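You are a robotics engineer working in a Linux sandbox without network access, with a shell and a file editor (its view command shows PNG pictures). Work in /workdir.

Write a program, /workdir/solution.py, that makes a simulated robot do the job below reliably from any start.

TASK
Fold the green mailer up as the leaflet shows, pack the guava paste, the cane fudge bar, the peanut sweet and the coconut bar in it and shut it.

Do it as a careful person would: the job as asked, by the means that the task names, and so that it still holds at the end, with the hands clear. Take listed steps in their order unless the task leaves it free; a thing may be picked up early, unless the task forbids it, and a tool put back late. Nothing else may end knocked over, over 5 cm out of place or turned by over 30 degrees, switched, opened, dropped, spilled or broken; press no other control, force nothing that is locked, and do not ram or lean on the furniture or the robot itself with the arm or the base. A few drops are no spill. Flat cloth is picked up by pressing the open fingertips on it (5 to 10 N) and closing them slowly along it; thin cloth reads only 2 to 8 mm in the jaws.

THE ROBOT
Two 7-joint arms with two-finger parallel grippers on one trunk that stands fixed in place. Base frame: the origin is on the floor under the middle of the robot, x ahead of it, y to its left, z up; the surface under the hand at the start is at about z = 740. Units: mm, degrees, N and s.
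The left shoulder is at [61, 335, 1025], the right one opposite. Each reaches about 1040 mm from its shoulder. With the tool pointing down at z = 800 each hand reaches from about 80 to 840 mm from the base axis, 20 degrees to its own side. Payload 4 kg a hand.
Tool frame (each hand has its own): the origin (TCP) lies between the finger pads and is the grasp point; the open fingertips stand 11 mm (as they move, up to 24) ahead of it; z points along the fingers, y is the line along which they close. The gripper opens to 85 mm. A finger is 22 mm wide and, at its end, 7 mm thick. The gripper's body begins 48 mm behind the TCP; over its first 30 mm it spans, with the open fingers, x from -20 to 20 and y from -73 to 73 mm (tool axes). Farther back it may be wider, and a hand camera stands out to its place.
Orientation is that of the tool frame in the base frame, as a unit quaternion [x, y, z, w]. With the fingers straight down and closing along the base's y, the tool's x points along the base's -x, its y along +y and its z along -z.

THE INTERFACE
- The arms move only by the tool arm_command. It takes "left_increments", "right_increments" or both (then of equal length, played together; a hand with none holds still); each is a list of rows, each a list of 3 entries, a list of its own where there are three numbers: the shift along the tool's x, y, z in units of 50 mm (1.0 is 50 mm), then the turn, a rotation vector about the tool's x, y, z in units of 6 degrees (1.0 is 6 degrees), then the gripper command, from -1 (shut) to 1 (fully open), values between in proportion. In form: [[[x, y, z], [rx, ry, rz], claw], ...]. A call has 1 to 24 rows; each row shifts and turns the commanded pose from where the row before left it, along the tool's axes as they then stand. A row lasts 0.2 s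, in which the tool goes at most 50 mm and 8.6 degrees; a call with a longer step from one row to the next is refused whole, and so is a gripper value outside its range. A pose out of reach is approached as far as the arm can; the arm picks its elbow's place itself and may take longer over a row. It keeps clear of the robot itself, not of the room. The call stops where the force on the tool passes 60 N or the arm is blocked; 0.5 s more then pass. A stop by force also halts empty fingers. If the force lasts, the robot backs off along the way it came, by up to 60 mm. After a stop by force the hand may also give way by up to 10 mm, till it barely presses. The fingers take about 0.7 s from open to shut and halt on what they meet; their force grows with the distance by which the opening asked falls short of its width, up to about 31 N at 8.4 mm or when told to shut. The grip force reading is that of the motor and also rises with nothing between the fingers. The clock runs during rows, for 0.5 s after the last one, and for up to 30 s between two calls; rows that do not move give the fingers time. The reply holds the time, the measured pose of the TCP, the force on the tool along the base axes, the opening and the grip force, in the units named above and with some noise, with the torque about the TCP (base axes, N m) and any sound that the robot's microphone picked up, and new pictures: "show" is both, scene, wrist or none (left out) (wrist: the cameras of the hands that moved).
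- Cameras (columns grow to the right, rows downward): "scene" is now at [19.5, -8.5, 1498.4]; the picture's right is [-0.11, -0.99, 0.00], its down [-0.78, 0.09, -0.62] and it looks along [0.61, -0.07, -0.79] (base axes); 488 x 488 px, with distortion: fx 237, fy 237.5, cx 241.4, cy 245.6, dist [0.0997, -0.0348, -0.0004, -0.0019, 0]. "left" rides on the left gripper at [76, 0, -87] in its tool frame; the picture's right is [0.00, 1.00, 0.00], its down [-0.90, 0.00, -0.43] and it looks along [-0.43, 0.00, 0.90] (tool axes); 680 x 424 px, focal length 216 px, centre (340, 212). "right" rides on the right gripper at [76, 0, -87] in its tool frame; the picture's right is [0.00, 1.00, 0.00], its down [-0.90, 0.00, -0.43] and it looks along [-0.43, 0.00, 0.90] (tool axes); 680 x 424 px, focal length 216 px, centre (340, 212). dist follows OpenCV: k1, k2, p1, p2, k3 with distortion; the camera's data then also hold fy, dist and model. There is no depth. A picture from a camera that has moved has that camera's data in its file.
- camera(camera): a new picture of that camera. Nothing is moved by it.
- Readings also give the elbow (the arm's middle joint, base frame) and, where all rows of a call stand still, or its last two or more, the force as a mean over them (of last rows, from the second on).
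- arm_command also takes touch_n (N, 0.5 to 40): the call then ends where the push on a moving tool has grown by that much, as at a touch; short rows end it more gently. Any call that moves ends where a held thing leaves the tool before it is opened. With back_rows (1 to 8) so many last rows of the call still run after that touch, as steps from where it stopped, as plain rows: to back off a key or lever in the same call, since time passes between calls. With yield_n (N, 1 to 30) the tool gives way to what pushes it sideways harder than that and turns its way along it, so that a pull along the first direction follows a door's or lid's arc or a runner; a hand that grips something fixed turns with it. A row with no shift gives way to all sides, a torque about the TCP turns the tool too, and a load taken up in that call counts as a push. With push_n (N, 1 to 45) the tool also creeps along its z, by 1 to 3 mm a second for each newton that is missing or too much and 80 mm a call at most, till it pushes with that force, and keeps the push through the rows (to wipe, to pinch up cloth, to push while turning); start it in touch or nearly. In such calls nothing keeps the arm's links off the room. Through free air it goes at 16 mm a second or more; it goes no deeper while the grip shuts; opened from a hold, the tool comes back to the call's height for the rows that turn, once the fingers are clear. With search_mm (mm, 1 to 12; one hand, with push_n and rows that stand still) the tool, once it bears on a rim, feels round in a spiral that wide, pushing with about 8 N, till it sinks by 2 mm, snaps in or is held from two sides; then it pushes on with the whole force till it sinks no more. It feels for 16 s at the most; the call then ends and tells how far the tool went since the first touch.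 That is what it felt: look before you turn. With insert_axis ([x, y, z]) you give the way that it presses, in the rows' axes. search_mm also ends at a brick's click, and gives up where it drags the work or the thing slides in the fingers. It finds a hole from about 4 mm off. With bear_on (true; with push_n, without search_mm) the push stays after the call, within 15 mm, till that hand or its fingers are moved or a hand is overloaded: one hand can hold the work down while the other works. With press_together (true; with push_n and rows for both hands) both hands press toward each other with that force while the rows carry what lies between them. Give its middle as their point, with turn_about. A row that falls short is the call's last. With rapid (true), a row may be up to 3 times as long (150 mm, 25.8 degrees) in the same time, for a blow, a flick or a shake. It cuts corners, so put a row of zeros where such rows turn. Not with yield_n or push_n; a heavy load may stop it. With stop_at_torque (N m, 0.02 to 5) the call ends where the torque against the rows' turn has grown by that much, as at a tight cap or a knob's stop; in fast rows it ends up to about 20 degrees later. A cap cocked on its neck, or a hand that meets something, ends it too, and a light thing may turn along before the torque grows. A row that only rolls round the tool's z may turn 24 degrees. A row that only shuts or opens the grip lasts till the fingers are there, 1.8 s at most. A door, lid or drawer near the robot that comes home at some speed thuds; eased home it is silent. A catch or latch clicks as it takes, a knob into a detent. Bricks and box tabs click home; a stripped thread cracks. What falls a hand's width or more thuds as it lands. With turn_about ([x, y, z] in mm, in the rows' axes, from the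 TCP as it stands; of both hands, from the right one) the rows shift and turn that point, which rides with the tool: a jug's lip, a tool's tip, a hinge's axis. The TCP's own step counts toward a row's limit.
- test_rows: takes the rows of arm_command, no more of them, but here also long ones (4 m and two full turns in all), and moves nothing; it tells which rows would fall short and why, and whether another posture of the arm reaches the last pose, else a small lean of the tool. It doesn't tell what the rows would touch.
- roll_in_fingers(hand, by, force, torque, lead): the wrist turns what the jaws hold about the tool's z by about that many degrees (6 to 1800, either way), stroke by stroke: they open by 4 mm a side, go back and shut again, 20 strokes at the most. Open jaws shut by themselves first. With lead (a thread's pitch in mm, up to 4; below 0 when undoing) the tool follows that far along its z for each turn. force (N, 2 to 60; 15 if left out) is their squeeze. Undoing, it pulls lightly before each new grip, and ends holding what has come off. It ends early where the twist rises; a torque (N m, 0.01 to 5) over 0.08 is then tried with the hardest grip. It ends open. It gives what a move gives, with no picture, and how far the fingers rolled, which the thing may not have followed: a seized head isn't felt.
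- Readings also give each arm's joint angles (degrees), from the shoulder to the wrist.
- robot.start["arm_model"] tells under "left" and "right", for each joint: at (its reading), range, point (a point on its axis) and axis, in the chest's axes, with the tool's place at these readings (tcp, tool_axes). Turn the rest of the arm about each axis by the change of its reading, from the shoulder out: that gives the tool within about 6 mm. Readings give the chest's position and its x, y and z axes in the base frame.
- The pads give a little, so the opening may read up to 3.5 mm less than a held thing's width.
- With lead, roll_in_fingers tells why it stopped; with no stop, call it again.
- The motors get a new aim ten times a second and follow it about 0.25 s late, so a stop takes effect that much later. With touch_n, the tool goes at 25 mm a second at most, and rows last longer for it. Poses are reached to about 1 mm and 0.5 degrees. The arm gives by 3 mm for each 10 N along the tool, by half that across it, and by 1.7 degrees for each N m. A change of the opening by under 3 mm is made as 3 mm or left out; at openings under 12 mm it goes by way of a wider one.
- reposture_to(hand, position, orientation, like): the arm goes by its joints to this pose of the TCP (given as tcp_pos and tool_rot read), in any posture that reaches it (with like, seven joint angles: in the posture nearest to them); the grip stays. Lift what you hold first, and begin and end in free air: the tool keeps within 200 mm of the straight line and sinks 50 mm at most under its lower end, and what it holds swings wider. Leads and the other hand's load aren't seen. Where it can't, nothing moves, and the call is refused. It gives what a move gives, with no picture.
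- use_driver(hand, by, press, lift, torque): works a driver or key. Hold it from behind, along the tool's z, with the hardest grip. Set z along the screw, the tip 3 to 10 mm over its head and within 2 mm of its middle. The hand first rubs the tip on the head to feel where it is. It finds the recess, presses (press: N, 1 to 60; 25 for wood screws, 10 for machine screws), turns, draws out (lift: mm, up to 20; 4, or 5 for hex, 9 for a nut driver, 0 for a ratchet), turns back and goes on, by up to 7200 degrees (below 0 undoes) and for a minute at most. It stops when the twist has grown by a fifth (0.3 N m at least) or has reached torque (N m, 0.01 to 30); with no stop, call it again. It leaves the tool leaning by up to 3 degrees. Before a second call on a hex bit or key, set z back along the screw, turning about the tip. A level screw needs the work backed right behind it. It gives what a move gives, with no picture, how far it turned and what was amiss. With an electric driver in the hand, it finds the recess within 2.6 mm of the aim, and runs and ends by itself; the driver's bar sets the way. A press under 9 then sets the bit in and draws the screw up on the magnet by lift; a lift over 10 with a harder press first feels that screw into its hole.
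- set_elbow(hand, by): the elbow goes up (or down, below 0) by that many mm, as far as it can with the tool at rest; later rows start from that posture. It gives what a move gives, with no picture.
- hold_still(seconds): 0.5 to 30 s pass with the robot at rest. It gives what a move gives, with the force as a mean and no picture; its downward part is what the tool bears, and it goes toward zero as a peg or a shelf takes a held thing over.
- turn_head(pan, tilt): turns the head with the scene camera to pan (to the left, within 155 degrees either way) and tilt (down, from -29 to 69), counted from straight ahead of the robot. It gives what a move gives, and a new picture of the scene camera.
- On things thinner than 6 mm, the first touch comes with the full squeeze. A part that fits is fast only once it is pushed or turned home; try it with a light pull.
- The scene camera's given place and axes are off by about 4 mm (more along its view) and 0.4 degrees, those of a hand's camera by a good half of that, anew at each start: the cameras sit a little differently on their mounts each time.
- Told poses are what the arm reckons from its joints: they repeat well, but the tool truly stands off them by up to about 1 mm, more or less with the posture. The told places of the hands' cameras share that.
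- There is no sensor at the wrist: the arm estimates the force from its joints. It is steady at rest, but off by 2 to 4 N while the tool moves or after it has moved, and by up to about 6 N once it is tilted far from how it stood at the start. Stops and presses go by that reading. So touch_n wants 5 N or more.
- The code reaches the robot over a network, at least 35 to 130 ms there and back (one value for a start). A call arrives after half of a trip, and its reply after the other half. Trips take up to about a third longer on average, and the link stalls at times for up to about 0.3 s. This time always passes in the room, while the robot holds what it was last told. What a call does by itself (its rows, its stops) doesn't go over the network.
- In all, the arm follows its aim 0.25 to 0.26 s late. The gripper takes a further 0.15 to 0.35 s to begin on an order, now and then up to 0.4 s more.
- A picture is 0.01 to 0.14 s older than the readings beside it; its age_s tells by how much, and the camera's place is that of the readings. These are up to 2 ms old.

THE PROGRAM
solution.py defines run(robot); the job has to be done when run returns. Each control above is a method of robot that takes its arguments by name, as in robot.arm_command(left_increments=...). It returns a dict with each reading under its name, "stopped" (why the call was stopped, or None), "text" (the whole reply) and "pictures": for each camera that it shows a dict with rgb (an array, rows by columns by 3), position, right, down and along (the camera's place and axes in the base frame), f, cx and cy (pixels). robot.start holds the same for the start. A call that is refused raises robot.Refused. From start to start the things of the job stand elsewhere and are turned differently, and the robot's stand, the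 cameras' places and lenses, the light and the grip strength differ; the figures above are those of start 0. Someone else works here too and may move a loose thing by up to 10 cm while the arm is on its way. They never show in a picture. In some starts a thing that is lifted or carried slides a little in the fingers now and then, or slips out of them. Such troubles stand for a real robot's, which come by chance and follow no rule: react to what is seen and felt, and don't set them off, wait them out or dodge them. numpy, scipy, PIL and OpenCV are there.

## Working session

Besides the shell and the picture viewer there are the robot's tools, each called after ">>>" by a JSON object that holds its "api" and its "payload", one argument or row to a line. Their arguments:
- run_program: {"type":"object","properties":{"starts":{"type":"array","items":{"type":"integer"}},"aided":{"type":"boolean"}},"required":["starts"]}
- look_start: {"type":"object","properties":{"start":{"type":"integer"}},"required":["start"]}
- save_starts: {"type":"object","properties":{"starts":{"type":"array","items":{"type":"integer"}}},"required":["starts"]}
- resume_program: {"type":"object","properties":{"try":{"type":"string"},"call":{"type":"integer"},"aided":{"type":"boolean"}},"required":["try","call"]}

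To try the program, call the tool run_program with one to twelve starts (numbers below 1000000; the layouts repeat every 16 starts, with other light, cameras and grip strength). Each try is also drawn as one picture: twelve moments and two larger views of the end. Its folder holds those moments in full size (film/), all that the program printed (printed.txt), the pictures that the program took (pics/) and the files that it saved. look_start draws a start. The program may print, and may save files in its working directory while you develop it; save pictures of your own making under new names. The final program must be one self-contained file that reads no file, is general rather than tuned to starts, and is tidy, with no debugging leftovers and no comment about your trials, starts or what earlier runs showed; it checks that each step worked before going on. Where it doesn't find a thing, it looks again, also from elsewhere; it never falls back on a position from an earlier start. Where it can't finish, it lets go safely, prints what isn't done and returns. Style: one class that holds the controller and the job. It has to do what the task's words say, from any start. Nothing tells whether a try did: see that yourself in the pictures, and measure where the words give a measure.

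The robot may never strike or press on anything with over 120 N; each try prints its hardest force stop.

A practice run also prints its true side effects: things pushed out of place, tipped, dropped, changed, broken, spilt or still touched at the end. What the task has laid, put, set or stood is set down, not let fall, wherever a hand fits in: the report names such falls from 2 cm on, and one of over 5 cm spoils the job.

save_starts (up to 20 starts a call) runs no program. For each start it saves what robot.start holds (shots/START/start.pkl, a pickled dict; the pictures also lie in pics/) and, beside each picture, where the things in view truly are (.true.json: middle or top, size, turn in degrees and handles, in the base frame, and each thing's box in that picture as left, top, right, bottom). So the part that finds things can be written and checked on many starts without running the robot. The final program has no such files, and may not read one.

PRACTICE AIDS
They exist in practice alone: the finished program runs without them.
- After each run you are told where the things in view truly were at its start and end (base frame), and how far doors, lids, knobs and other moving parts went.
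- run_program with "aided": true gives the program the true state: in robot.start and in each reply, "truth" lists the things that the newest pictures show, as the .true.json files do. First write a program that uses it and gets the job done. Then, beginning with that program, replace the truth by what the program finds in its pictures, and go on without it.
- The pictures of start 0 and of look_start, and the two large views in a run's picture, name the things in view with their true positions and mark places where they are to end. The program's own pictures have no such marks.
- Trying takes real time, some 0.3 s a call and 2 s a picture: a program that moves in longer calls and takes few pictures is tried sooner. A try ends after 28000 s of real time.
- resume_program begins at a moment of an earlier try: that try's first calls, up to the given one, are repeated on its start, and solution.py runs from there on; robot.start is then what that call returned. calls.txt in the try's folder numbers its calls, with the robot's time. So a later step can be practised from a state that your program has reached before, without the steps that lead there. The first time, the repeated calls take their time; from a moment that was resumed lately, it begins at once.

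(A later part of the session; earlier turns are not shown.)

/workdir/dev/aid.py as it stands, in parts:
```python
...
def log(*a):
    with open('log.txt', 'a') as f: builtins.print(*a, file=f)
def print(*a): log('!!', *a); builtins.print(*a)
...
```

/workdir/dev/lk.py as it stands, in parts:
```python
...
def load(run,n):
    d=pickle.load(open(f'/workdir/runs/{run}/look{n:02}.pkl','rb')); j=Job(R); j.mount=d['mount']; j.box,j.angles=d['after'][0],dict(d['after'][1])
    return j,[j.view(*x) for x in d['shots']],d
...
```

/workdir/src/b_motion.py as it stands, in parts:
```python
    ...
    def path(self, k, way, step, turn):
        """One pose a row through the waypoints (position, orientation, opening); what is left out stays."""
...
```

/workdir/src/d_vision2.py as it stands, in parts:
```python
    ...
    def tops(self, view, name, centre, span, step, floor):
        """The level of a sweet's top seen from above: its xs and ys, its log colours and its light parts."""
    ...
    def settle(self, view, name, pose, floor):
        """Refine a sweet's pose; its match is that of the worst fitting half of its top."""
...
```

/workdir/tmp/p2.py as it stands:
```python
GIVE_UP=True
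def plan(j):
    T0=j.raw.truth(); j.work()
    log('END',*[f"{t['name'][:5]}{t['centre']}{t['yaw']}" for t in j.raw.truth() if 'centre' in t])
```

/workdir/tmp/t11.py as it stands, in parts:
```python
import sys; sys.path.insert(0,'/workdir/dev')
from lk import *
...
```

```bash
cd /workdir && sed -n 300,720p src/e_job.py
```

```text
        for _ in range(12):
            self.move_both({k: [([self.edge[0] + 150, -215 * k, 930], rot([1, 0, 0], 15 * k) @ DOWN, 0)]
                            for k in HANDS}, rest=1)
            self.look(1, -1)
            stops = self.route(goal)
            if self.clear_way(stops):
                continue
            if self.off(goal) < 4:
                return self.go_home()
            yaw, middle = stops[-1][2], [0, 24]
            if len(stops) > 2:
                stops = [stop for stop in stops[:-1] if abs(stop[2] - stops[0][2]) < 75]
                yaw, middle = (stops[0][2] + stops[-1][2]) / 2, [0, 10]
            self.slide({k: rot(UP, -yaw)[:2, :2] @ [0, -105 * k] + middle for k in HANDS}, stops[1:])
        raise RuntimeError('the mailer does not slide to its place')

    # ---------------------------------------------------------------- folding the walls

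    def watch(self, *hands, check=()):
        """Take these hands to their perches and look."""
        self.move_both({k: [self.perch(k)] for k in hands}, rest=1)
        return self.look(*hands, check=check)

    def press(self, k, u, v, orientation, depth=18, above=30):
        """Hold the base down with the shut fingertips; the arm's spring makes some 30 N of the depth."""
        self.move(k, self.touch((u, v, above), -UP, orientation), self.touch((u, v, 8), -UP, orientation))
        self.move(k, self.touch((u, v, 2 * SKIN - depth), -UP, orientation), step=10)
        if self.pose(k)[0][2] - self.aim[k][0][2] < depth / 2:
            raise RuntimeError('the hand does not bear on the mailer')

    def inside(self, k):
        return abs(self.local(k)[0]) < 80

    def hold(self, k):
        """Hold the base down from side k, between the raised walls."""
        self.move(k, self.raised(k, max(0, TABLE + (40 if self.inside(k) else 110) - self.aim[k][0][2])))
        self.press(k, 28 * k, 5, self.lean(k, 18, -25), depth=17, above=70 if not self.inside(k) else 20)

    def let_go(self, k):
        self.move(k, self.drawn_back(k, 110), self.touch((200 * k, -10, 130), -UP, self.lean(k, 15)))

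    def back_wall(self):
        """Rock the blank on the table's edge to get a finger under the lid, and lift lid and wall with it."""
        self.watch(1, -1, check=['back'])
        if self.off(self.at_edge(50)) > 9:
            self.position()
            self.watch(1, -1)
        low, middle, high = self.lean(1, 62, 10, -80), self.lean(1, 50, 30, -60), self.lean(1, 30, 30, -30)
        rocking = self.lean(-1, 20, -90)

        def behind(angle, u, radius, orientation):
            normal = np.array([0, -sind(angle), cosd(angle)])
            point = np.array([u, 54 + radius * cosd(angle), SKIN + radius * sind(angle)]) - SKIN * normal
            return self.touch(point, normal, orientation)

        self.move_both({-1: [self.touch((-15, -97, 30), -UP, rocking)],
                        1: [self.touch((175, 190, 70), -UP, low), self.touch((160, 186, 4), -UP, low)]})
        self.move(-1, self.touch((-15, -97, -11), -UP, rocking), step=8)
        self.move(1, self.touch((108, 176, 4), -UP, low), step=25)
        self.move(-1, self.touch((-15, -97, 30), -UP, rocking), step=15)
        self.press(-1, -42, -20, self.lean(-1, 57, -75, 15), above=40)
        self.move(1, *[behind(angle, 105, 128, low) for angle in (20, 35, 50)], step=15)
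        self.move(1, behind(65, 108, 128, low), behind(80, 108, 126, low), behind(95, 108, 122, middle), step=20)
        self.move(1, behind(105, 85, 100, middle), behind(115, 60, 70, high), behind(122, 45, 50, high),
                  *[behind(angle, 45, 46, high) for angle in (130, 145, 159)], step=15)
        self.wait(CREASE_TIME)
        self.move(1, behind(120, 45, 46, high), behind(100, 70, 46, middle), behind(85, 125, 50, middle),
                  behind(70, 175, 60, middle), step=20)
        self.angles['back'] = 85
        self.watch(1, check=['back'])
        if self.angles['back'] < 65:
            raise RuntimeError('the back wall does not stand')

    def front_wall(self):
        """Lift the overhanging front wall from below."""
        holding, pushing = self.lean(-1, 40, -5), self.lean(1, 35, -90)

        def corner(v, h):
            return self.at(28, v, h) - pushing @ [-11, 0, TIP], pushing

        def outside(angle):
            normal = np.array([0, sind(angle), cosd(angle)])
            return self.touch(np.array([28, -54 - 44 * cosd(angle), SKIN + 44 * sind(angle)]) - SKIN * normal, normal, pushing)

        self.move_both({-1: [self.raised(-1, 25), self.touch((-40, -10, 40), -UP, self.lean(-1, 35, -30)),
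                             self.touch((-50, 17, 30), -UP, holding)],
                        1: [self.touch((150, -80, 110), -UP, self.lean(1, 10, -90)), self.touch((28, -135, 40), -UP, pushing)]})
        self.press(-1, -50, 17, holding)
        self.move(1, corner(-122, 0), corner(-100, -28), step=20)
        self.move(1, corner(-92, -28), corner(-92, 14), *map(outside, (*range(45, 136, 15), 147, 157)), step=12)
        self.wait(CREASE_TIME)
        self.move(1, *map(outside, (120, 100, 80, 60)), step=20)
        self.move(1, self.raised(1, 70))
        self.hold(-1)
        self.angles['front'] = 86
        self.move(1, self.touch((200, -50, 125), -UP, self.lean(1, 20, -20)))
        self.watch(1, check=['front'])
        if self.angles['front'] < 65:
            raise RuntimeError('the front wall does not stand')

    def ear(self, k, end):
        """Push the ear on side k at the front (-1) or back (1) flat against its wall; it springs back to square."""
        up, inward = np.array([0, end * cosd(88), sind(88)]), np.array([0, -end * sind(88), cosd(88)])

        def behind(angle):
            def blend(*values):
                return np.interp(angle, [0, 60, 100, 160], values)

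            along = np.array([k * cosd(angle), 0, 0]) + inward * sind(angle)
            normal = inward * cosd(angle) - [k * sind(angle), 0, 0]
            orientation = (self.lean(k, blend(50, 45, 35, 28), blend(12, 0, -20, -45)) if end > 0 else
                           self.lean(k, blend(21, 25, 25, 22), blend(-70, -25, 0, 20)))
            point = [89.5 * k, 54 * end, SKIN] + up * blend(12, 16, 16, 11) + along * blend(38, 38, 38, 36)
            return self.touch(point - SKIN * normal, normal, orientation)

        start, side = behind(-36), self.axes() @ [k * (end > 0), 0, 0]
        self.move(k, (start[0] + 70 * side + 75 * UP, *start[1:]), (start[0] + 45 * side + 8 * UP,), start)
        self.move(k, *map(behind, (*range(0, 166, 15), 174)), step=15, rest=8)
        self.move(k, *map(behind, (149, 124, 99, 74, 60)), step=20)
        self.move(k, self.shifted(k, 45 * k, 0, 10), self.shifted(k, 0, 0, 60))

    def ears(self, k):
        names = [('back ear', k), ('front ear', k)]
        if not self.inside(-k):
            if self.inside(k):
                self.let_go(k)
            self.hold(-k)
            self.watch(k)
        for name, end in zip(names, (1, -1)):
            if self.angles[name] < 60:
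                self.ear(k, end)
                self.angles[name] = 90
        self.watch(k, check=names)
        if min(self.angles[name] for name in names) < 60:
            raise RuntimeError('an ear is not turned in')

    def square(self):
        """Press the front and back walls upright again."""
        if not self.inside(1):
            self.watch(1, -1)
            self.hold(1)

        def before(v, h, u=70):
            return self.touch((-u, v, h), [0, 1, 0], self.lean(-1, 20))

        def behind(v, h, u=76):
            return self.touch((-u, v, h), [0, -1, 0], self.lean(-1, 55, 14, 14))

        self.move(-1, before(-60, 135, 190), before(-84, 90), before(-84, 35))
        self.move(-1, before(-53, 35), step=10, rest=2)
        self.move(-1, before(-80, 35), before(-60, 110, 175), behind(90, 80, 200), behind(85, 40))
        self.move(-1, behind(52, 40), step=10, rest=2)
        self.move(-1, behind(85, 40), behind(90, 80, 200))
        self.angles.update(front=87, back=87)
        self.watch(-1)
        if min(self.angles['front'], self.angles['back']) < 78:
            raise RuntimeError('the front and back walls are not upright')

    def overhang(self):
        """Slide the box out until the front corners of its flat sides overhang the table's edge."""
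        for _ in range(4):
            if not self.inside(1):
                self.watch(1, -1)
                self.hold(1)
            if self.off(np.r_[self.at_edge(20)[0], self.box[1], self.at_edge(20)[2]]) < 3.5:
                return
            self.move(-1, self.touch((-160, 10, 60), -UP, self.lean(-1, 25)))
            self.press(-1, -135, 14, self.lean(-1, 25), depth=10)
            self.drag([self.at_edge(19)])
            self.move(-1, self.raised(-1, 15), self.touch((-170, 14, 60), -UP, self.lean(-1, 25)))
            self.watch(-1)
            self.hold(1)
        raise RuntimeError("the box does not slide to the table's edge")

    def finger_at(self, k, u, h, lean, opening, behind, v=-12):
        """The waypoint that puts the inner finger's tip, so far behind its pad, at a point on side k."""
        position, orientation, _ = self.tip_at(u * k, v, h, self.lean(k, lean), opening)
        return position - k * orientation[:, 1] * (opening / 2 + behind), orientation, opening

    def side_wall(self, k):
        """Lift the side from below, hook one finger over it, roll it in and pinch it together."""
        lifting = self.lean(k, 40)

        def under(u, h):
            return self.tip_at(u * k, -45, h, lifting)

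        def outside(angle, radius, lean, opening=0, v=-12):
            return self.finger_at(k, 93 + radius * cosd(angle) + SKIN * sind(angle),
                                  SKIN + radius * sind(angle) - SKIN * cosd(angle), lean, opening, 7, v)

        def over(angle, radius, lean):
            return self.finger_at(k, 93 - radius * sind(angle), 59 + radius * cosd(angle), lean, 48, 7)

        def within(u, h, opening, lean=0):
            return self.finger_at(k, u, h, lean, opening, 0)

        self.clicks = 0
        self.move(k, under(250, 70), under(240, -12), under(224, -28), step=30)
        self.move(k, under(204, -28), under(200, 15), outside(20, 102, 40, v=-38), outside(35, 102, 40, v=-28),
                  outside(50, 104, 40, v=-20), outside(65, 107, 45), outside(80, 109, 48), outside(90, 109, 50), step=15)
        self.move(k, outside(90, 109, 50, 48), step=9, rest=2)
        self.move(k, over(15, 49, 46), over(30, 47, 39), over(45, 45, 31), over(60, 43, 22), over(75, 42, 14),
                  within(56, 59, 48, 8), within(56, 48, 48, 4), step=10)
        self.move(k, within(55, 35, 44), within(56, 23, 41), step=6, rest=1)
        self.move(k, within(62, 16, 34), within(69, 12, 26), step=4, rest=2)
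        self.move(k, within(77, 11, 18), step=4, rest=2)
        self.move(k, within(89.5, 10, 0), step=5, rest=4)
        for _ in range(6):
            if self.width(k) < 11.5:
                break
            self.wait(1)
        self.angles.update({(name, k): 90 for name in ('outer', 'top', 'inner')})
        if not 6 < self.width(k) < 11.5:
            raise RuntimeError('the side wall does not close')
        self.move(k, (None, None, 44), rest=4)
        self.move(k, self.raised(k, 72))

    def seat(self, k):
        """Press on the side wall's top until its tabs click into their slots."""
        pressing = self.lean(k, 10)
        self.move(k, self.tip_at(88 * k, -8, 80, pressing), rest=3)
        for v, depth in ((-8, 49), (-24, 46), (16, 46)):
            self.move(k, *[self.tip_at(88 * k, v, h, pressing) for h in (70, 64, 56, depth)], step=8, rest=2)
            self.move(k, self.tip_at(88 * k, v, 80, pressing))
            if self.clicks >= 2:
                return
        raise RuntimeError("the side wall's tabs do not click home")

    def astride(self, k, h, opening):
        return self.at(89.5 * k, -8, h + TIP), self.lean(k), opening

    def pinch_wall(self, k):
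        """Hold the box down by a finished side wall."""
        self.move(k, self.astride(k, 85, 36), rest=2)
        self.move(k, self.astride(k, 35, 36), self.astride(k, 35, 0), step=25, rest=3)
        if not 6 < self.width(k) < 13:
            raise RuntimeError('the side wall is not between the fingers')
        self.move(k, self.astride(k, 31, 0))

    def left_side(self):
        if not self.inside(1):
            self.watch(1, -1)
            self.hold(1)
        self.side_wall(-1)
        self.seat(-1)

    def right_side(self):
        self.pinch_wall(-1)
        self.let_go(1)
        self.watch(1)
        self.side_wall(1)
        self.seat(1)

    def carry_in(self):
        """Move the box by its left wall from the table's edge to where it is packed and shut."""
        goal = self.station()
        if self.grip[-1] > 0 or self.width(-1) < 6:
            self.watch(1, -1)
            self.pinch_wall(-1)
        self.move(1, self.raised(1, 40), self.tip_at(260, -10, 140, self.lean(1, 15)))
        self.move(-1, self.astride(-1, 40, 0))
        self.box = goal
        self.move(-1, self.astride(-1, 40, 0), self.astride(-1, 34, 0), step=25)
        self.move(-1, self.astride(-1, 34, 40), rest=4)
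        self.move(-1, self.astride(-1, 130, 40), self.tip_at(-230, -20, 130, self.lean(-1), 40))
        self.go_home()
        self.watch(1, -1)
        if self.off(goal) > 20:
            raise RuntimeError('the box is not where it was to go')

    # ---------------------------------------------------------------- shutting the lid

    @staticmethod
    def lid_axes(angle):
        """The lid's hinge, the way along the lid from it and the lid's inward normal."""
        return np.array([0, 54, 59.25]), np.array([0, -sind(angle), cosd(angle)]), np.array([0, -cosd(angle), -sind(angle)])

    def tool_axes(self, x, z):
        return self.axes() @ np.column_stack([x, np.cross(z, x), z])

    def on_wing(self, k, fold, lid, height=68, opening=0):
        hinge, along, inward = self.lid_axes(lid)
        wing = np.array([k * cosd(fold), 0, 0]) + inward * sind(fold)
        return self.at(*(hinge + [83 * k, 0, 0] + wing * 26 + along * (height + TIP))), self.tool_axes(-wing, -along), opening

    def on_tuck(self, fold, u=66, opening=0):
        hinge, along, inward = self.lid_axes(HALF_SHUT)
        tuck = along * cosd(fold) + inward * sind(fold)
        return self.at(*(hinge + along * 105 + tuck * 41 + [u + TIP, 0, 0])), self.tool_axes(-tuck, [-1, 0, 0]), opening

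    def brace(self, lid, back=1, up=0):
        """The left hand lying on the lid with its fingertips behind the back wall, so that lid and box both stay."""
        hinge, along, inward = self.lid_axes(lid - 36)
        return self.at(*(hinge + [0, back, up] - inward * 11.5 + along * (TIP - 17))), self.tool_axes([1, 0, 0], -along), 0

    def edge_at(self, point, into, orientation):
        """The waypoint at which the fingertips' leading edge, going along into, is at a point."""
        x, y, _ = orientation.T @ self.axes() @ into
        return self.at(*point) - orientation @ [11 * np.tanh(3 * x), 7 * np.tanh(3 * y), TIP], orientation, 0

    def has_card(self, k):
        return 1.2 < self.width(k) < 6

    def fold_wings(self):
        """Pinch both wings, fold them in and lean the lid by them until they are inside the walls."""
        self.watch(1, -1)
        if self.off(self.station()) > 20:
            self.carry_in()
        self.look(1, -1, check=['lid', ('wing', 1), ('wing', -1), 'tuck'])
        lid, folds = self.angles['lid'], {k: self.angles['wing', k] for k in HANDS}
        self.move_both({k: [(self.at(260 * k, 0, 300),)] for k in HANDS})
        for k in HANDS:
            self.reposture(k, self.aim[k][0], self.on_wing(k, 0, 0)[1], ELBOW_OUT_CAMERA_IN)
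        self.move_both({k: [self.on_wing(k, folds[k], lid, 125, 40)] for k in HANDS})
        self.move_both({k: [self.on_wing(k, folds[k], lid, 68, 40), self.on_wing(k, folds[k], lid)] for k in HANDS}, step=20, rest=4)
        if not all(map(self.has_card, HANDS)):
            raise RuntimeError('a wing is not between the fingers')
        self.move_both({k: [self.on_wing(k, fold, lid) for fold in np.linspace(folds[k], 93, 9)[1:]] for k in HANDS}, turn=6)
        self.move_both({k: [self.on_wing(k, 93, angle) for angle in np.linspace(lid, HALF_SHUT, 9)[1:]]
                        + [self.on_wing(k, 90, HALF_SHUT)] for k in HANDS}, turn=4, rest=2)
        if not all(map(self.has_card, HANDS)):
            raise RuntimeError('a wing has slipped from the fingers')

    def leave_wing(self, k):
        self.move(k, self.on_wing(k, 90, HALF_SHUT, 68, 16), rest=3)
        self.move(k, self.on_wing(k, 90, HALF_SHUT, 125, 16), step=20)

    def fold_tuck(self):
        """The right hand takes the tuck flap and folds it, while the left changes over to bracing the lid."""
        start = self.angles['tuck']
        self.leave_wing(1)
        self.move(1, self.shifted(1, 70, 0, 0), self.on_tuck(start, 130, 50))
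        self.move(1, self.on_tuck(start, 66, 50), self.on_tuck(start), step=20, rest=4)
        if not self.has_card(1):
            raise RuntimeError('the tuck flap is not between the fingers')
        self.leave_wing(-1)
        above = self.brace(HALF_SHUT, 25, 60)
        self.move(-1, self.shifted(-1, -70, 0, 0), (self.at(-170, 10, 190), *above[1:]),
                  (above[0] + self.axes() @ [-100, 0, 20],), above)
        self.move(-1, self.brace(HALF_SHUT, 12, 8), self.brace(HALF_SHUT), step=15)
        self.move(1, *map(self.on_tuck, np.linspace(start, 95, 13)[1:]), turn=2, rest=5)
        self.move(1, *map(self.on_tuck, np.linspace(95, 58, 5)[1:]), turn=3)
        self.move(1, self.on_tuck(58, 66, 24), rest=3)
        self.move(1, self.on_tuck(58, 130, 24))

    def close_lid(self):
        """A fingertip steers the tuck flap inside the front wall as the lid comes down; then the lid is pressed home."""
        steering = self.lean(1, 58, -40, 130)

        def on_flap(lid, fold, radius=45):
            hinge, along, inward = self.lid_axes(lid)
            normal = inward * cosd(fold) - along * sind(fold)
            point = hinge + along * 105 + (along * cosd(fold) + inward * sind(fold)) * radius - normal * SKIN
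            return self.edge_at(point, normal, steering)

        def on_lid(h):
            return self.edge_at((0, -44, h), -UP, self.brace(HALF_SHUT)[1])

        self.move(1, (self.at(150, -90, 170), steering, 0), on_flap(HALF_SHUT, 10))
        self.move(1, *[on_flap(HALF_SHUT, fold, min(45, 72 - 0.295 * fold)) for fold in range(40, 121, 10)], step=8)
        self.move_both({1: [on_flap(60, 120, 36), on_flap(64, 118, 33), on_flap(69, 112, 27)],
                        -1: [self.brace(60), self.brace(64), self.brace(69)]}, step=12)
        self.move(1, self.shifted(1, 15, -25, 10), self.shifted(1, 120, -30, 30))
        self.move(-1, self.brace(76), self.brace(83), self.brace(88), turn=3)
        self.move(-1, self.brace(80, 10, 25), self.brace(HALF_SHUT, 0, 60), on_lid(110), on_lid(85))
        self.move(-1, on_lid(60), on_lid(50), step=5, rest=5)
        self.move(-1, self.raised(-1, 100))

    def shut(self):
        self.fold_wings()
        self.fold_tuck()
        self.close_lid()
        self.angles.update({'lid': 90, 'tuck': 90, ('wing', 1): 90, ('wing', -1): 90})
        self.go_home()
        self.watch(1, -1, check=['lid', 'tuck', ('wing', 1), ('wing', -1)])
        if min(self.angles[name] for name in ('lid', 'tuck', ('wing', 1), ('wing', -1))) < 80:
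            raise RuntimeError('the lid is not shut')
        self.move_both({k: [self.raised(k, 100)] for k in HANDS})

    # ---------------------------------------------------------------- the whole job

    def steps(self):
        return [('finding the things', self.survey),
                ("bringing the mailer to the table's edge", self.position),
                ('raising the back wall', self.back_wall),
                ('raising the front wall', self.front_wall),
                ('turning the right ears in', lambda: self.ears(1)),
                ('turning the left ears in', lambda: self.ears(-1)),
                ('squaring the walls', self.square),
                ('sliding the box out', self.overhang),
                ('rolling the left side in', self.left_side),
                ('rolling the right side in', self.right_side),
                ('moving the box back from the edge', self.carry_in),
                ('packing the sweets', self.pack),
                ('shutting the lid', self.shut)]

    def attempt(self, what, step):
        """Do a step; after trouble, clear the hands and try it again."""
        for _ in range(3):
            try:
                step()
                return True
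            except (RuntimeError, self.robot.Refused) as trouble:
                print(f'Trouble in {what}: {trouble}')
            try:
                self.withdraw()
            except (RuntimeError, self.robot.Refused) as trouble:
                print(f'Trouble in clearing the hands: {trouble}')
        return False

    def work(self):
        steps = self.steps()
        for index, (what, step) in enumerate(steps):
            if not self.attempt(what, step):
                print('Not done: ' + '; '.join(what for what, _ in steps[index:]))
                return
        print('The mailer is folded, packed and shut.')


def run(robot):
    Job(robot).work()
```

```bash
cd /workdir && cat dev/aid.py; cat tmp/p.py; cat flt.sh; cat sa.sh; cat sg.sh; ls runs | tail -20; ls sur dev
```

```text
# ======================================================================== development harness (not in the final program)
import os, sys, pickle, builtins, json, traceback
START = int(os.getcwd().split('start')[-1].split('_')[0])
def log(*a):
    with open('log.txt', 'a') as f: builtins.print(*a, file=f)
def print(*a): log('!!', *a); builtins.print(*a)
def short(n): return n if isinstance(n, str) else 'LR'[n[1] > 0] + ''.join(w[:3] for w in n[0].split())
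TRUE = {'front wall': 'front', 'back wall': 'back', 'lid': 'lid', 'tuck flap': 'tuck'}
for k_, h_ in HANDS.items():
    TRUE.update({f'{h_} front ear': ('front ear', k_), f'{h_} back ear': ('back ear', k_), f'{h_} outer wall': ('outer', k_), f'{h_} wall top': ('top', k_), f'{h_} inner wall': ('inner', k_), f'{h_} lid wing': ('wing', k_)})
class Spy:
    def __init__(s, robot): s.r = robot; s.start = robot.start; s.Refused = robot.Refused; s.n = 0; s.truth = {}
    def __getattr__(s, name):
        def call(**kw):
            out = getattr(s.r, name)(**kw); s.n += 1
            for t in out.get('truth') or []: s.truth[t['name']] = t
            if name != 'camera':
                for l in out['text'].split('\n'):
                    if l and not l.startswith(('left_', 'right_', 'time_s', 'chest', 'head', 'left joints', 'right joints')): log('    >>', l)
                with open('joints.txt', 'a') as f: builtins.print(json.dumps([s.job.where()] + [[out[h + '_tcp_pos'], out[h + '_tool_rot'], out[h + '_joint angles']] for h in ('left', 'right')]), file=f)
            return out
        return call
class Dev(Job):
    KEEP = ('aim', 'grip', 'mount', 'mount_certainty', 'box', 'angles', 'sweets', 'packed', 'edge', 'clicks', 'table_views')
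    def __init__(s, robot):
        spy = Spy(robot); spy.job = s; super().__init__(spy); s.sur = type(robot).__name__ == 'Sim'; s.raw = robot; s.nlook = 0; s.n0 = 0; s.first = 0; s.last = 99; s.shots = []
    def where(s):
        f = sys._getframe(1)
        while f and (f.f_code.co_name in ('call', 'where', 'move', 'move_both', 'wait', 'reposture', 'look', '<genexpr>', 'picture', 'watch', 'sight', 'travel', 'carry', '<listcomp>')): f = f.f_back
        return f'{f.f_code.co_name}:{f.f_lineno}'
    def move_both(s, ways, *a, **kw):
        try: return super().move_both(ways, *a, **kw)
        finally:
            L = s.state; o = []; f = lambda v: ','.join(f'{x:.0f}' for x in v); A = s.axes().T
            for k in ways:
                h = HANDS[k]; p, R = s.pose(k); e = A @ (p - s.aim[k][0]); F = A @ L[h + '_force']; an = np.linalg.norm(Rotation.from_matrix(R @ s.aim[k][1].T).as_rotvec(degrees=True))
                t = (f' e={f(e)} F={f(F)}' if np.abs(e).max() > 2.6 or np.abs(F).max() > 5.5 else '') + (f' a={an:.0f}' if an > 2.5 else '') + (f" w={L[h + '_gripper_width']}/{L[h + '_gripper_force']:.0f}N" if abs(s.width(k) - s.grip[k]) > 1.1 else '')
                if t: o.append(h[0].upper() + t)
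            log(f"[{s.where()}] {L['time_s']}", *o)
    def picture(s, camera):
        r = s.robot.camera(camera=camera); s.shots.append((camera, r['pictures'][camera])); return s.view(camera, r['pictures'][camera])
    def dump(s, tag, **more):
        if not s.sur: pickle.dump(dict(tag=tag, t=s.state['time_s'], shots=s.shots, truth=dict(s.robot.truth), mount=s.mount, after=(s.box, dict(s.angles)), **more), open(f'look{s.nlook:02}.pkl', 'wb'))
        s.nlook += 1; s.shots = []
    def compare(s, tag, check=()):
        T = s.robot.truth; b = T.get('green mailer'); o = [f'{s.box[0]:.1f},{s.box[1]:.1f},{s.box[2]:.1f}']
        if b: o.append(f"err {s.box[0] - b['centre'][0]:.1f},{s.box[1] - b['centre'][1]:.1f},{wrap(s.box[2] - b['yaw']):.1f}" + (f" tilt {b['tilt']}" if b['tilt'] > .5 else ''))
        for n, key in TRUE.items():
            t = T.get('green mailer ' + n); mine = s.angles[key]
            if t and (abs(t['now'] - mine) > (4 if isinstance(key, str) else 17) or key in check) or not t and not b and (key in check or key in ('front', 'back')): o.append(f"{short(key)}={mine:.0f}" + (f"/{t['now']:.0f}" if t else ''))
        if s.shots: o.append('gw %.2f,%.3f' % tuple(s.cover([s.view(*x) for x in s.shots], [s.box])[:, 0]))
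        log(f'  {tag}#{s.nlook}', *o)
    def look(s, *hands, check=()):
        s.robot.truth = {}; s.shots = []; before = (s.box, dict(s.angles))
        try: return super().look(*hands, check=check)
        finally: s.compare('look ' + s.where().split(':')[0], check); s.dump('look', before=before, check=check)
    def survey(s):
        try: super().survey()
        finally: s.compare('survey'); log('   edge', np.round(s.edge, 3) if s.edge is not None else None, *[np.round(m, 1).tolist() for m in s.mount.values()]); s.dump('survey')
    def sight(s, views, name, centre, span, floor=0.):
        best = max((s.spot(v, name, centre, span, floor) for v in views), key=lambda m: m[0]); t = s.robot.truth.get(name); p = best[1]
        if s.sur: return np.array([*t['centre'][:2], t['yaw']], float) if (np.abs(np.array(t['centre'][:2]) - centre) <= span).all() else None
        spot = s.spot; s.spot = lambda *a: best
        try: out = super().sight(views[:1], name, centre, span, floor)
        finally: del s.spot
        log(f'  sight#{s.nlook}', name[:5], f'{best[0]:.2f}', 'NONE' if out is None else '', '' if p is None else f'{p[0]:.0f},{p[1]:.0f},{p[2]:.0f}' + (f" err {p[0] - t['centre'][0]:.1f},{p[1] - t['centre'][1]:.1f},{wrap(p[2] - t['yaw'], 180):.0f} z{t['centre'][2]:.0f}" if t else ''))
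        if len(views) == 1: s.dump('sight', name=name, args=(centre, span, floor))
        return out
    def attempt(s, what, step):
        i = [w for w, _ in s.steps()].index(what)
        if i < s.first: return True
        if i > s.last: return False
        log(f"== step {i} {what} call {s.n0 + s.robot.n} t={s.state['time_s']}")
        pickle.dump(({k: getattr(s, k, None) for k in s.KEEP}, s.n0 + s.robot.n), open(f'step{i}.pkl', 'wb'))
        if s.sur: s.raw.save(f'sim{i}.pkl')
        ok = super().attempt(what, step)
        if s.sur: s.raw.snap(what[-22:])
        return ok
    def withdraw(s):
        log('   TRUE', *[f"{short(TRUE[t['name'][13:]])}={t['now']:.0f}" if 'now' in t else f"{t['name'][:5]}{t['centre']}{t['yaw']}" for c in CAMERAS for t in s.robot.camera(camera=c).get('truth') or [] if 'centre' in t or 'now' in t][:22])
        if GIVE_UP: raise SystemExit
        super().withdraw()
    def resume(s, folder, i):
        kept, s.n0 = pickle.load(open(f'/workdir/{folder}/step{i}.pkl', 'rb')); s.__dict__.update(kept); s.first = i
        log('resumed', [np.round(s.pose(k)[0] - s.aim[k][0], 1).tolist() for k in HANDS])
GIVE_UP = False
def run(robot):
    j = Dev(robot)
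    try: plan(j)
    except SystemExit: pass
    except Exception: log(traceback.format_exc()); raise
def plan(j): j.work()
GIVE_UP=True
#!/bin/bash
sed -E 's/ wall//g; s/left /L/g; s/right /R/g; s/base\/[lr].pad [0-9.]+;? ?//; s/[^:;]* 0\.[0-9](;|$)//g' | grep -vE '^\[[^]]*\] [0-9.]+$|contacts: *$|>> *$' | { [ "$1" = n ] && cat || grep -v 'near:'; } | cut -c1-200
#!/bin/bash
# sa.sh starts... : surrogate runs, two at a time, with a short report
cd /workdir; export OMP_NUM_THREADS=1
echo "$@" | tr ' ' '\n' | xargs -P2 -I{} sh -c 'python3 sur/go.py {} src/[a-e]_*.py dev/aid.py ${X:-tmp/p2.py} > tmp/o{}.txt 2>&1'
for s in "$@"; do echo "--- $s: $(cat tmp/o$s.txt | tail -3 | tr '\n' ' ' | cut -c1-200) shifts: $(awk '/== step 11/{printf "| "} /\[shift_sweet/{n++; if(n%2) printf "s "}' tmp/s_start$s/log.txt) $(grep -o 'step 2.*' tmp/s_start$s/log.txt | grep -o 't=.*')"; grep -hE 'UNREACH|arms |near table|Trace' tmp/s_start$s/log.txt | sort | uniq -c | head -4;  awk '/== step (0|1|11) /{p=1} /== step (2|12) /{p=0} p' tmp/s_start$s/log.txt | ./flt.sh | grep contacts | head -4; done
#!/bin/bash
st=$1; shift; cd /workdir
python3 sur/go.py $st src/[a-e]_*.py dev/aid.py "$@"; cat tmp/s_start$st/log.txt | ./flt.sh
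017_start10
018_start10
019_start10
020_start10
021_start10
022_start10
023_start10
024_start0
024_start10
024_start11
024_start6
024_start7
024_start9
025_start16
025_start17
025_start21
025_start24
025_start27
025_start30
025_start4
dev:
aid.py
core.py
e1.py
e2.py
e3.py
e4.py
e5.py
e6.py
e7.py
e8.py
lib.py
lk.py
r1.py
r2.py
r3.py
r4.py
r5.py
r6.py
r7.py
r8.py
steps.py
tv.py
vis.py

sur:
go.py
kin.py
sim.py
```

```bash
cd /workdir && cat dev/lk.py && for s in 16 27 24 21 30 17 4; do echo "--- $s"; awk '/== step 11/{p=1} /== step 12/{p=0} p' runs/025_start$s/log.txt | grep -E 'sight|!!|held' | cut -c1-110; done
```

```text
import sys,pickle,numpy as np,cv2,glob,os
sys.path.insert(0,'/workdir')
G={}; exec(''.join(open(f).read() for f in sorted(glob.glob('/workdir/src/[a-e]_*.py'))),G); globals().update(G)
class R:
    start=pickle.load(open('/workdir/shots/10/start.pkl','rb'))
def load(run,n):
    d=pickle.load(open(f'/workdir/runs/{run}/look{n:02}.pkl','rb')); j=Job(R); j.mount=d['mount']; j.box,j.angles=d['after'][0],dict(d['after'][1])
    return j,[j.view(*x) for x in d['shots']],d
def draw(j,v,z=2):
    im=cv2.resize(v['rgb'].astype(np.uint8),None,fx=z,fy=z,interpolation=cv2.INTER_CUBIC)
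    px,dp=j.project(v,j.outline(j.fold(j.box,j.angles))[0])
    for p in px[dp>10]: cv2.circle(im,tuple(np.round((p+.5)*z).astype(int).tolist()),1,(255,0,255),-1)
    return im
if __name__=='__main__':
    j,V,d=load(sys.argv[1],int(sys.argv[2])); ims=[]
    for v in V:
        im=draw(j,v,2 if v['camera']!='scene' else 4)
        if v['camera']=='scene':
            c=((j.project(v,j.at(0,0,50))[0])*4).astype(int); im=im[max(0,c[1]-424):,max(0,c[0]-300):][:848,:600]
        ims.append(im)
    cv2.imwrite('/workdir/tmp/a.png',cv2.resize(np.hstack(ims),None,fx=.7,fy=.7,interpolation=cv2.INTER_AREA)[...,::-1])
--- 16
  sight#33 cocon 0.93  685,-410,142 err 0.7,-0.6,0 z749
  sight#34 cocon 0.87  684,-409,142 err 0.2,0.4,0 z749
  sight#36 cocon 0.86  594,28,0 err 1.2,-0.7,0 z752
  sight#38 peanu 0.91  564,-464,140 err 0.6,-0.4,0 z749
  sight#39 peanu 0.85  564,-464,140 err 0.8,-0.5,-0 z749
  sight#41 peanu 0.71  596,27,1 err 3.4,54.1,1 z752
  sight#43 guava 0.79  733,249,195 err 1.0,-0.7,0 z750
  sight#44 guava 0.83  733,249,195 err 0.7,-1.1,-0 z750
  sight#46 guava 0.85  593,30,180 err 1.4,-1.0,0 z771
  sight#48 cane  0.65  513,288,346 err 0.6,-0.1,0 z750
  sight#49 cane  0.61  512,288,346 err 0.4,-0.1,0 z750
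  sight#51 cane  0.79  594,-31,0 err 1.5,0.0,0 z771
--- 27
  sight#27 cocon 0.93  641,-372,19 err 1.3,-0.8,-0 z749
  sight#28 cocon 0.86  641,-372,19 err 1.3,-0.7,0 z749
  sight#30 cocon 0.00 NONE 
  sight#32 peanu 0.84  636,-471,105 err 0.6,0.2,1 z749
  sight#33 peanu 0.70  636,-471,104 err 0.9,0.3,0 z749
  sight#35 peanu 0.39 NONE 586,-37,90 err -9.3,-9.6,-90 z752
  sight#37 guava 0.78  731,259,241 err 1.5,0.2,-1 z750
  sight#38 guava 0.76  731,259,242 err 1.2,-0.1,-0 z750
  sight#40 guava 0.74  597,29,180 err 0.5,-0.5,0 z771
  sight#42 cane  0.80  633,300,261 err 1.4,0.0,0 z750
  sight#43 cane  0.80  633,299,261 err 1.4,-0.7,0 z750
  sight#45 cane  0.55  597,-33,180 err 1.1,-0.5,0 z771
--- 24
  sight#36 cocon 0.92  472,-300,76 err 0.8,0.8,-1 z749
  sight#37 cocon 0.88  472,-299,76 err 0.7,1.6,-1 z749
  sight#39 cocon 0.86  596,32,0 err -0.9,-0.4,0 z752
  sight#41 peanu 0.90  600,-349,136 err 0.1,0.4,-0 z749
  sight#42 peanu 0.86  599,-348,136 err -0.5,1.0,-0 z749
  sight#44 peanu 0.88  596,-25,180 err -1.5,0.1,1 z752
  sight#46 guava 0.72  672,300,296 err 0.6,-0.3,-0 z750
  sight#47 guava 0.63  672,299,296 err 0.8,-0.8,-0 z750
  sight#49 guava 0.75  597,32,180 err 0.5,-0.4,-0 z771
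  sight#51 cane  0.65  571,302,67 err -0.7,1.0,-0 z750
  sight#52 cane  0.63  571,301,67 err -0.8,0.1,0 z750
  sight#54 cane  0.66  597,-29,-0 err 0.3,0.1,-0 z771
--- 21
  sight#29 cocon 0.92  702,-348,81 err -1.0,2.8,-0 z749
  sight#30 cocon 0.89  702,-347,81 err -0.8,3.5,0 z749
  sight#32 cocon 0.80  596,32,-1 err -3.2,0.2,0 z752
  sight#34 peanu 0.86  480,-311,133 err -1.4,0.7,-0 z749
  sight#35 peanu 0.82  480,-312,133 err -1.1,0.4,-0 z749
  sight#37 peanu 0.87  594,-24,-1 err -1.9,0.3,0 z752
  sight#39 guava 0.79  643,394,258 err 0.0,0.1,-1 z750
  sight#40 guava 0.74  643,393,259 err -0.1,-0.5,-0 z750
  sight#42 guava 0.78  596,33,180 err -0.4,0.1,-0 z771
  sight#44 cane  0.74  729,260,246 err -1.4,0.1,-0 z750
  sight#45 cane  0.80  728,259,246 err -1.8,-1.1,-0 z750
  sight#47 cane  0.72  598,-28,180 err 0.3,1.3,0 z771
--- 30
  sight#22 cocon 0.90  772,-329,15 err -0.4,0.6,1 z749
  sight#23 cocon 0.88  771,-330,15 err -1.0,0.3,1 z749
    >> stopped in row 6 (right hand): the held thing left the tool; the commanded pose is now the measured one
  sight#24 cocon 0.00 NONE 
  sight#25 cocon 0.93  698,-326,14 err 1.4,1.8,-1 z749
  sight#26 cocon 0.92  697,-327,15 err 0.3,0.5,-0 z749
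  sight#27 cocon 0.90  697,-327,15 err -0.4,0.6,0 z749
    >> stopped in row 4 (right hand): the held thing left the tool; the commanded pose is now the measured one
  sight#28 cocon 0.94  696,-325,16 err 1.5,1.6,-0 z749
  sight#29 cocon 0.92  696,-327,16 err 0.6,0.1,-0 z749
  sight#30 cocon 0.90  695,-327,16 err 0.1,0.0,0 z749
  sight#32 cocon 0.84  594,30,0 err -0.3,-0.1,0 z752
  sight#34 peanu 0.86  570,-424,146 err 0.3,0.8,0 z749
  sight#35 peanu 0.86  570,-424,146 err -0.3,0.6,-0 z749
  sight#37 peanu 0.81  593,29,180 err -2.0,55.2,-0 z752
  sight#39 guava 0.71  662,360,135 err -0.2,-0.2,0 z750
  sight#40 guava 0.73  662,359,136 err 0.1,-0.8,1 z750
  sight#42 guava 0.78  595,31,0 err 0.2,0.4,0 z771
  sight#44 cane  0.80  712,271,77 err -0.4,0.2,0 z750
  sight#45 cane  0.69  711,270,77 err -0.7,-0.7,0 z750
  sight#47 cane  0.69  596,-31,0 err -0.1,0.4,-1 z771
--- 17
  sight#24 cocon 0.88  611,-349,109 err -0.0,1.3,-0 z749
  sight#25 cocon 0.79  611,-348,109 err 0.0,1.8,-0 z749
  sight#27 cocon 0.82  595,30,-0 err -0.7,-0.0,-0 z752
  sight#29 peanu 0.79  516,-382,11 err 0.8,0.5,-0 z749
  sight#30 peanu 0.70 NONE 516,-383,10 err 1.3,0.4,-1 z749
  sight#31 peanu 0.87  516,-382,191 err 0.6,1.3,-0 z749
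  sight#32 peanu 0.79  516,-383,10 err 1.4,0.4,-1 z749
  sight#33 peanu 0.69 NONE 516,-382,10 err 1.1,0.5,-1 z749
  sight#34 peanu 0.87  516,-382,10 err 0.6,1.2,-1 z749
  sight#35 peanu 0.79  516,-382,10 err 0.9,0.7,-1 z749
  sight#36 peanu 0.71  518,-382,10 err 3.4,0.9,-1 z749
  sight#38 peanu 0.87  592,-26,-0 err 0.4,0.3,-0 z752
  sight#40 guava 0.67  561,301,100 err -1.1,0.1,-0 z750
  sight#41 guava 0.61  561,300,100 err -1.0,-1.0,-0 z750
  sight#43 guava 0.69  597,31,0 err -0.2,0.2,0 z771
  sight#45 cane  0.79  693,349,106 err -0.1,-0.9,0 z750
  sight#46 cane  0.69  693,348,106 err 0.3,-1.8,0 z750
  sight#48 cane  0.68  599,-30,-0 err 0.6,0.6,-0 z771
--- 4
  sight#20 cocon 0.97  583,-347,168 err -1.7,1.3,0 z749
  sight#21 cocon 0.96  583,-347,168 err -2.0,1.3,0 z749
  sight#23 cocon 0.89  594,31,-1 err -1.3,-0.2,0 z752
  sight#25 peanu 0.93  768,-223,1 err -1.1,-0.1,0 z749
  sight#26 peanu 0.92  768,-223,1 err -1.5,0.0,0 z749
  sight#28 peanu 0.91  594,-26,-0 err -1.1,0.8,1 z752
  sight#30 guava 0.74  527,384,191 err -0.3,-0.4,0 z750
  sight#31 guava 0.84  526,383,191 err -0.9,-0.6,-0 z750
  sight#33 guava 0.81  594,31,180 err -0.5,0.1,0 z771
  sight#35 cane  0.79  650,329,157 err -0.2,-0.3,-0 z750
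  sight#36 cane  0.80  651,328,157 err 0.5,-0.8,0 z750
  sight#38 cane  0.78  595,-30,0 err -1.0,0.2,0 z771
```

```bash
cd /workdir && cat > tmp/t20.py <<'E'
import sys; sys.path.insert(0,'/workdir/dev')
from lk import *
ims=[]
for run,n in (('025_start27',30),('025_start27',35),('025_start16',41),('025_start17',33),('025_start17',36),('025_start27',45)):
    j,V,d=load(run,n); v=V[-1]
    im=v['rgb'].astype(np.uint8)[0:424,100:580].copy()
    cv2.putText(im,f'{run} {n}',(5,15),0,.5,(255,255,255)); ims.append(im)
cv2.imwrite('tmp/a.png',np.vstack([np.hstack(ims[:3]),np.hstack(ims[3:])])[...,::-1])
E
python3 tmp/t20.py; grep -B6 -A12 'held thing' runs/025_start30/log.txt | cut -c1-150 | head -60
```

```text
  sight#22 cocon 0.90  772,-329,15 err -0.4,0.6,1 z749
[take:691] 403.6
  sight#23 cocon 0.88  771,-330,15 err -1.0,0.3,1 z749
[take:691] 405.1
[take:693] 408.3 R w=34.0/19N
[take:694] 409.7 R w=34.0/18N
    >> stopped in row 6 (right hand): the held thing left the tool; the commanded pose is now the measured one
[pack_sweet:748] 411.4
[release:701] 413.2
[release:702] 414.6
  sight#24 cocon 0.00 NONE 
[pack_sweet:755] 416.0
[scan:554] 417.8
[scan:554] 424.4
[scan:556] 429.9
  sight#25 cocon 0.93  698,-326,14 err 1.4,1.8,-1 z749
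[retire:665] 432.6
[retire:666] 434.4
[pack:768] 435.8
--
[take:682] 440.4
  sight#26 cocon 0.92  697,-327,15 err 0.3,0.5,-0 z749
[take:691] 442.0
  sight#27 cocon 0.90  697,-327,15 err -0.4,0.6,0 z749
[take:691] 443.4
[take:693] 446.6 R w=34.0/19N
    >> stopped in row 4 (right hand): the held thing left the tool; the commanded pose is now the measured one
[take:694] 448.1
[release:701] 449.7
[release:702] 451.1
[scan:554] 453.3
[scan:554] 460.0
[scan:556] 465.7
  sight#28 cocon 0.94  696,-325,16 err 1.5,1.6,-0 z749
[retire:665] 468.6
[retire:666] 470.4
[pack:768] 471.8
  look pack#28 592.1,0.8,-90.0 err 0.1,0.8,-0.0 lid=4/0 gw 0.95,0.000
[take:680] 473.0
```

View /workdir/tmp/a.png

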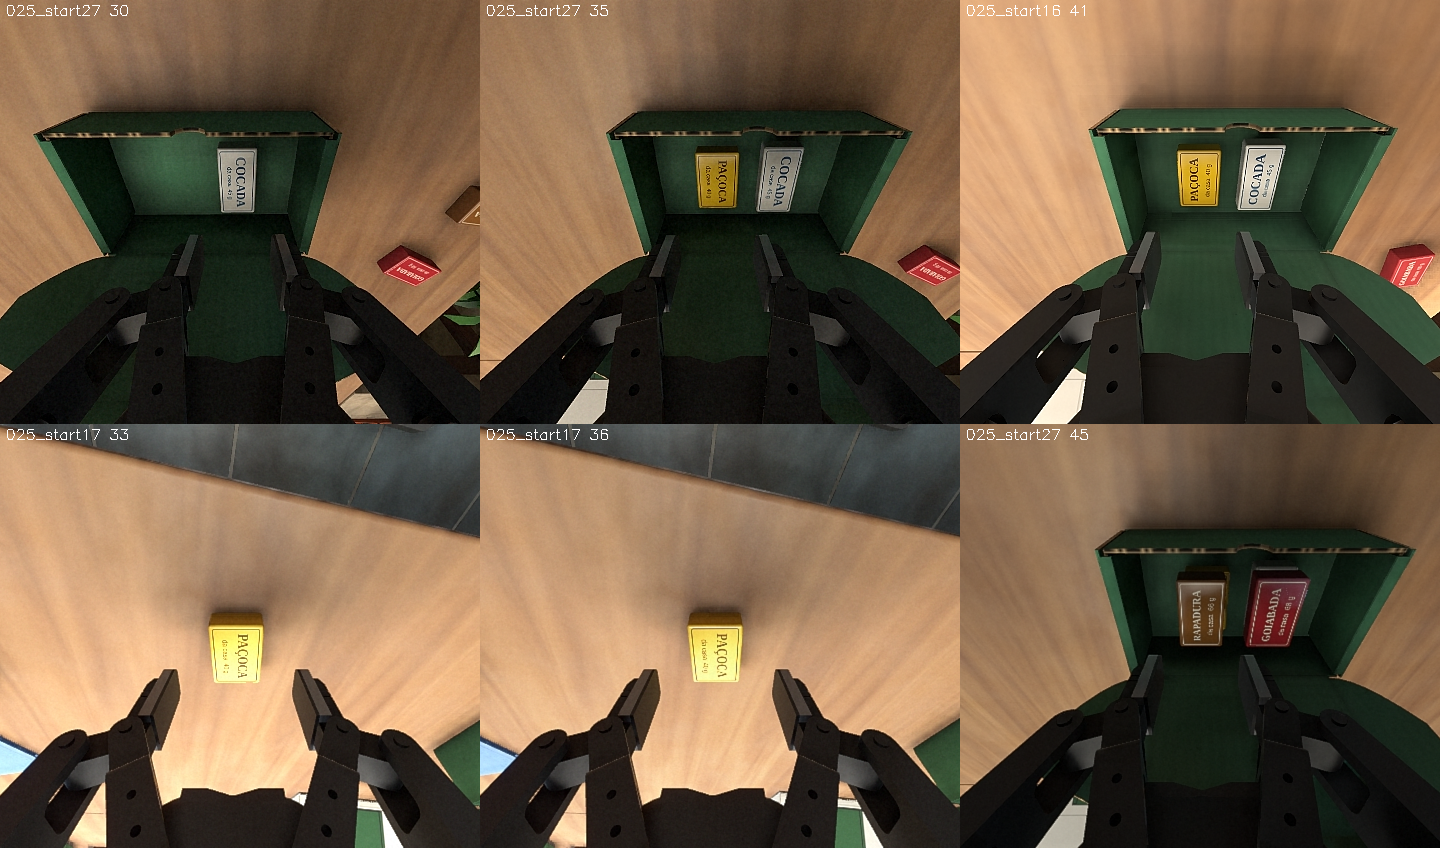

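```bash
cd /workdir && cat > tmp/t21.py <<'E'
import sys; sys.path.insert(0,'/workdir/dev')
from lk import *
for run in sorted(glob.glob('runs/025_start*')):
    run=run[5:]
    if not os.path.isdir('runs/'+run): continue
    for f in sorted(glob.glob(f'runs/{run}/look*.pkl')):
        n=int(f[-6:-4]); d=pickle.load(open(f,'rb'))
        if d['tag']!='sight' or d['args'][2]==0: continue
        j,V,d=load(run,n); v=V[-1]; name=d['name']; t=d['truth'].get(name)
        if not t: continue
        xs,ys,top,light=j.tops(v,name,t['centre'][:2],(12,12),2.,d['args'][2])
        tint=(top.mean((0,1))-np.log(v['table']+10))@[[1,-1],[-1,2],[0,-1]]
        sc=j.settle(v,name,np.r_[t['centre'][:2],t['yaw']].astype(float),d['args'][2])[0]
        sc2=j.settle(v,name,np.r_[t['centre'][:2],t['yaw']+180].astype(float),d['args'][2])[0]
        print(name[:5],run,n,tint.round(2),np.exp(top.max(2).min()).round(),round(max(sc,sc2),2))
E
python3 tmp/t21.py | sort
```

```text
cane  025_start16 51 [0.05 0.13] 106.0 0.79
cane  025_start17 48 [0.07 0.12] 160.0 0.67
cane  025_start21 47 [0.05 0.11] 108.0 0.72
cane  025_start24 54 [0.08 0.13] 126.0 0.68
cane  025_start27 45 [0.06 0.16] 84.0 0.57
cane  025_start30 47 [0.07 0.11] 106.0 0.68
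cane  025_start4 38 [0.03 0.2 ] 97.0 0.79
cocon 025_start16 36 [-0.29  0.03] 42.0 0.87
cocon 025_start17 27 [-0.25 -0.05] 113.0 0.82
cocon 025_start21 32 [-0.25  0.01] 83.0 0.8
cocon 025_start24 39 [-0.24  0.01] 91.0 0.86
cocon 025_start27 30 [-0.27  0.03] 36.0 0.81
cocon 025_start30 24 [-0.26  0.  ] 206.0 0.93
cocon 025_start30 32 [-0.25  0.03] 106.0 0.84
cocon 025_start4 23 [-0.27  0.02] 89.0 0.89
guava 025_start16 46 [ 0.51 -0.78] 119.0 0.85
guava 025_start17 43 [ 0.59 -0.92] 171.0 0.69
guava 025_start21 42 [ 0.56 -0.85] 118.0 0.78
guava 025_start24 49 [ 0.64 -0.95] 121.0 0.74
guava 025_start27 40 [ 0.62 -0.91] 90.0 0.73
guava 025_start30 42 [ 0.58 -0.86] 130.0 0.78
guava 025_start4 33 [ 0.56 -0.85] 127.0 0.82
peanu 025_start16 41 [0.   1.05] 68.0 0.89
peanu 025_start17 38 [-0.05  1.1 ] 124.0 0.87
peanu 025_start21 37 [-0.02  1.21] 94.0 0.88
peanu 025_start24 44 [-0.03  1.14] 106.0 0.88
peanu 025_start27 35 [-0.01  1.03] 56.0 0.87
peanu 025_start30 37 [-0.01  1.07] 145.0 0.91
peanu 025_start4 28 [-0.05  1.38] 98.0 0.91
```

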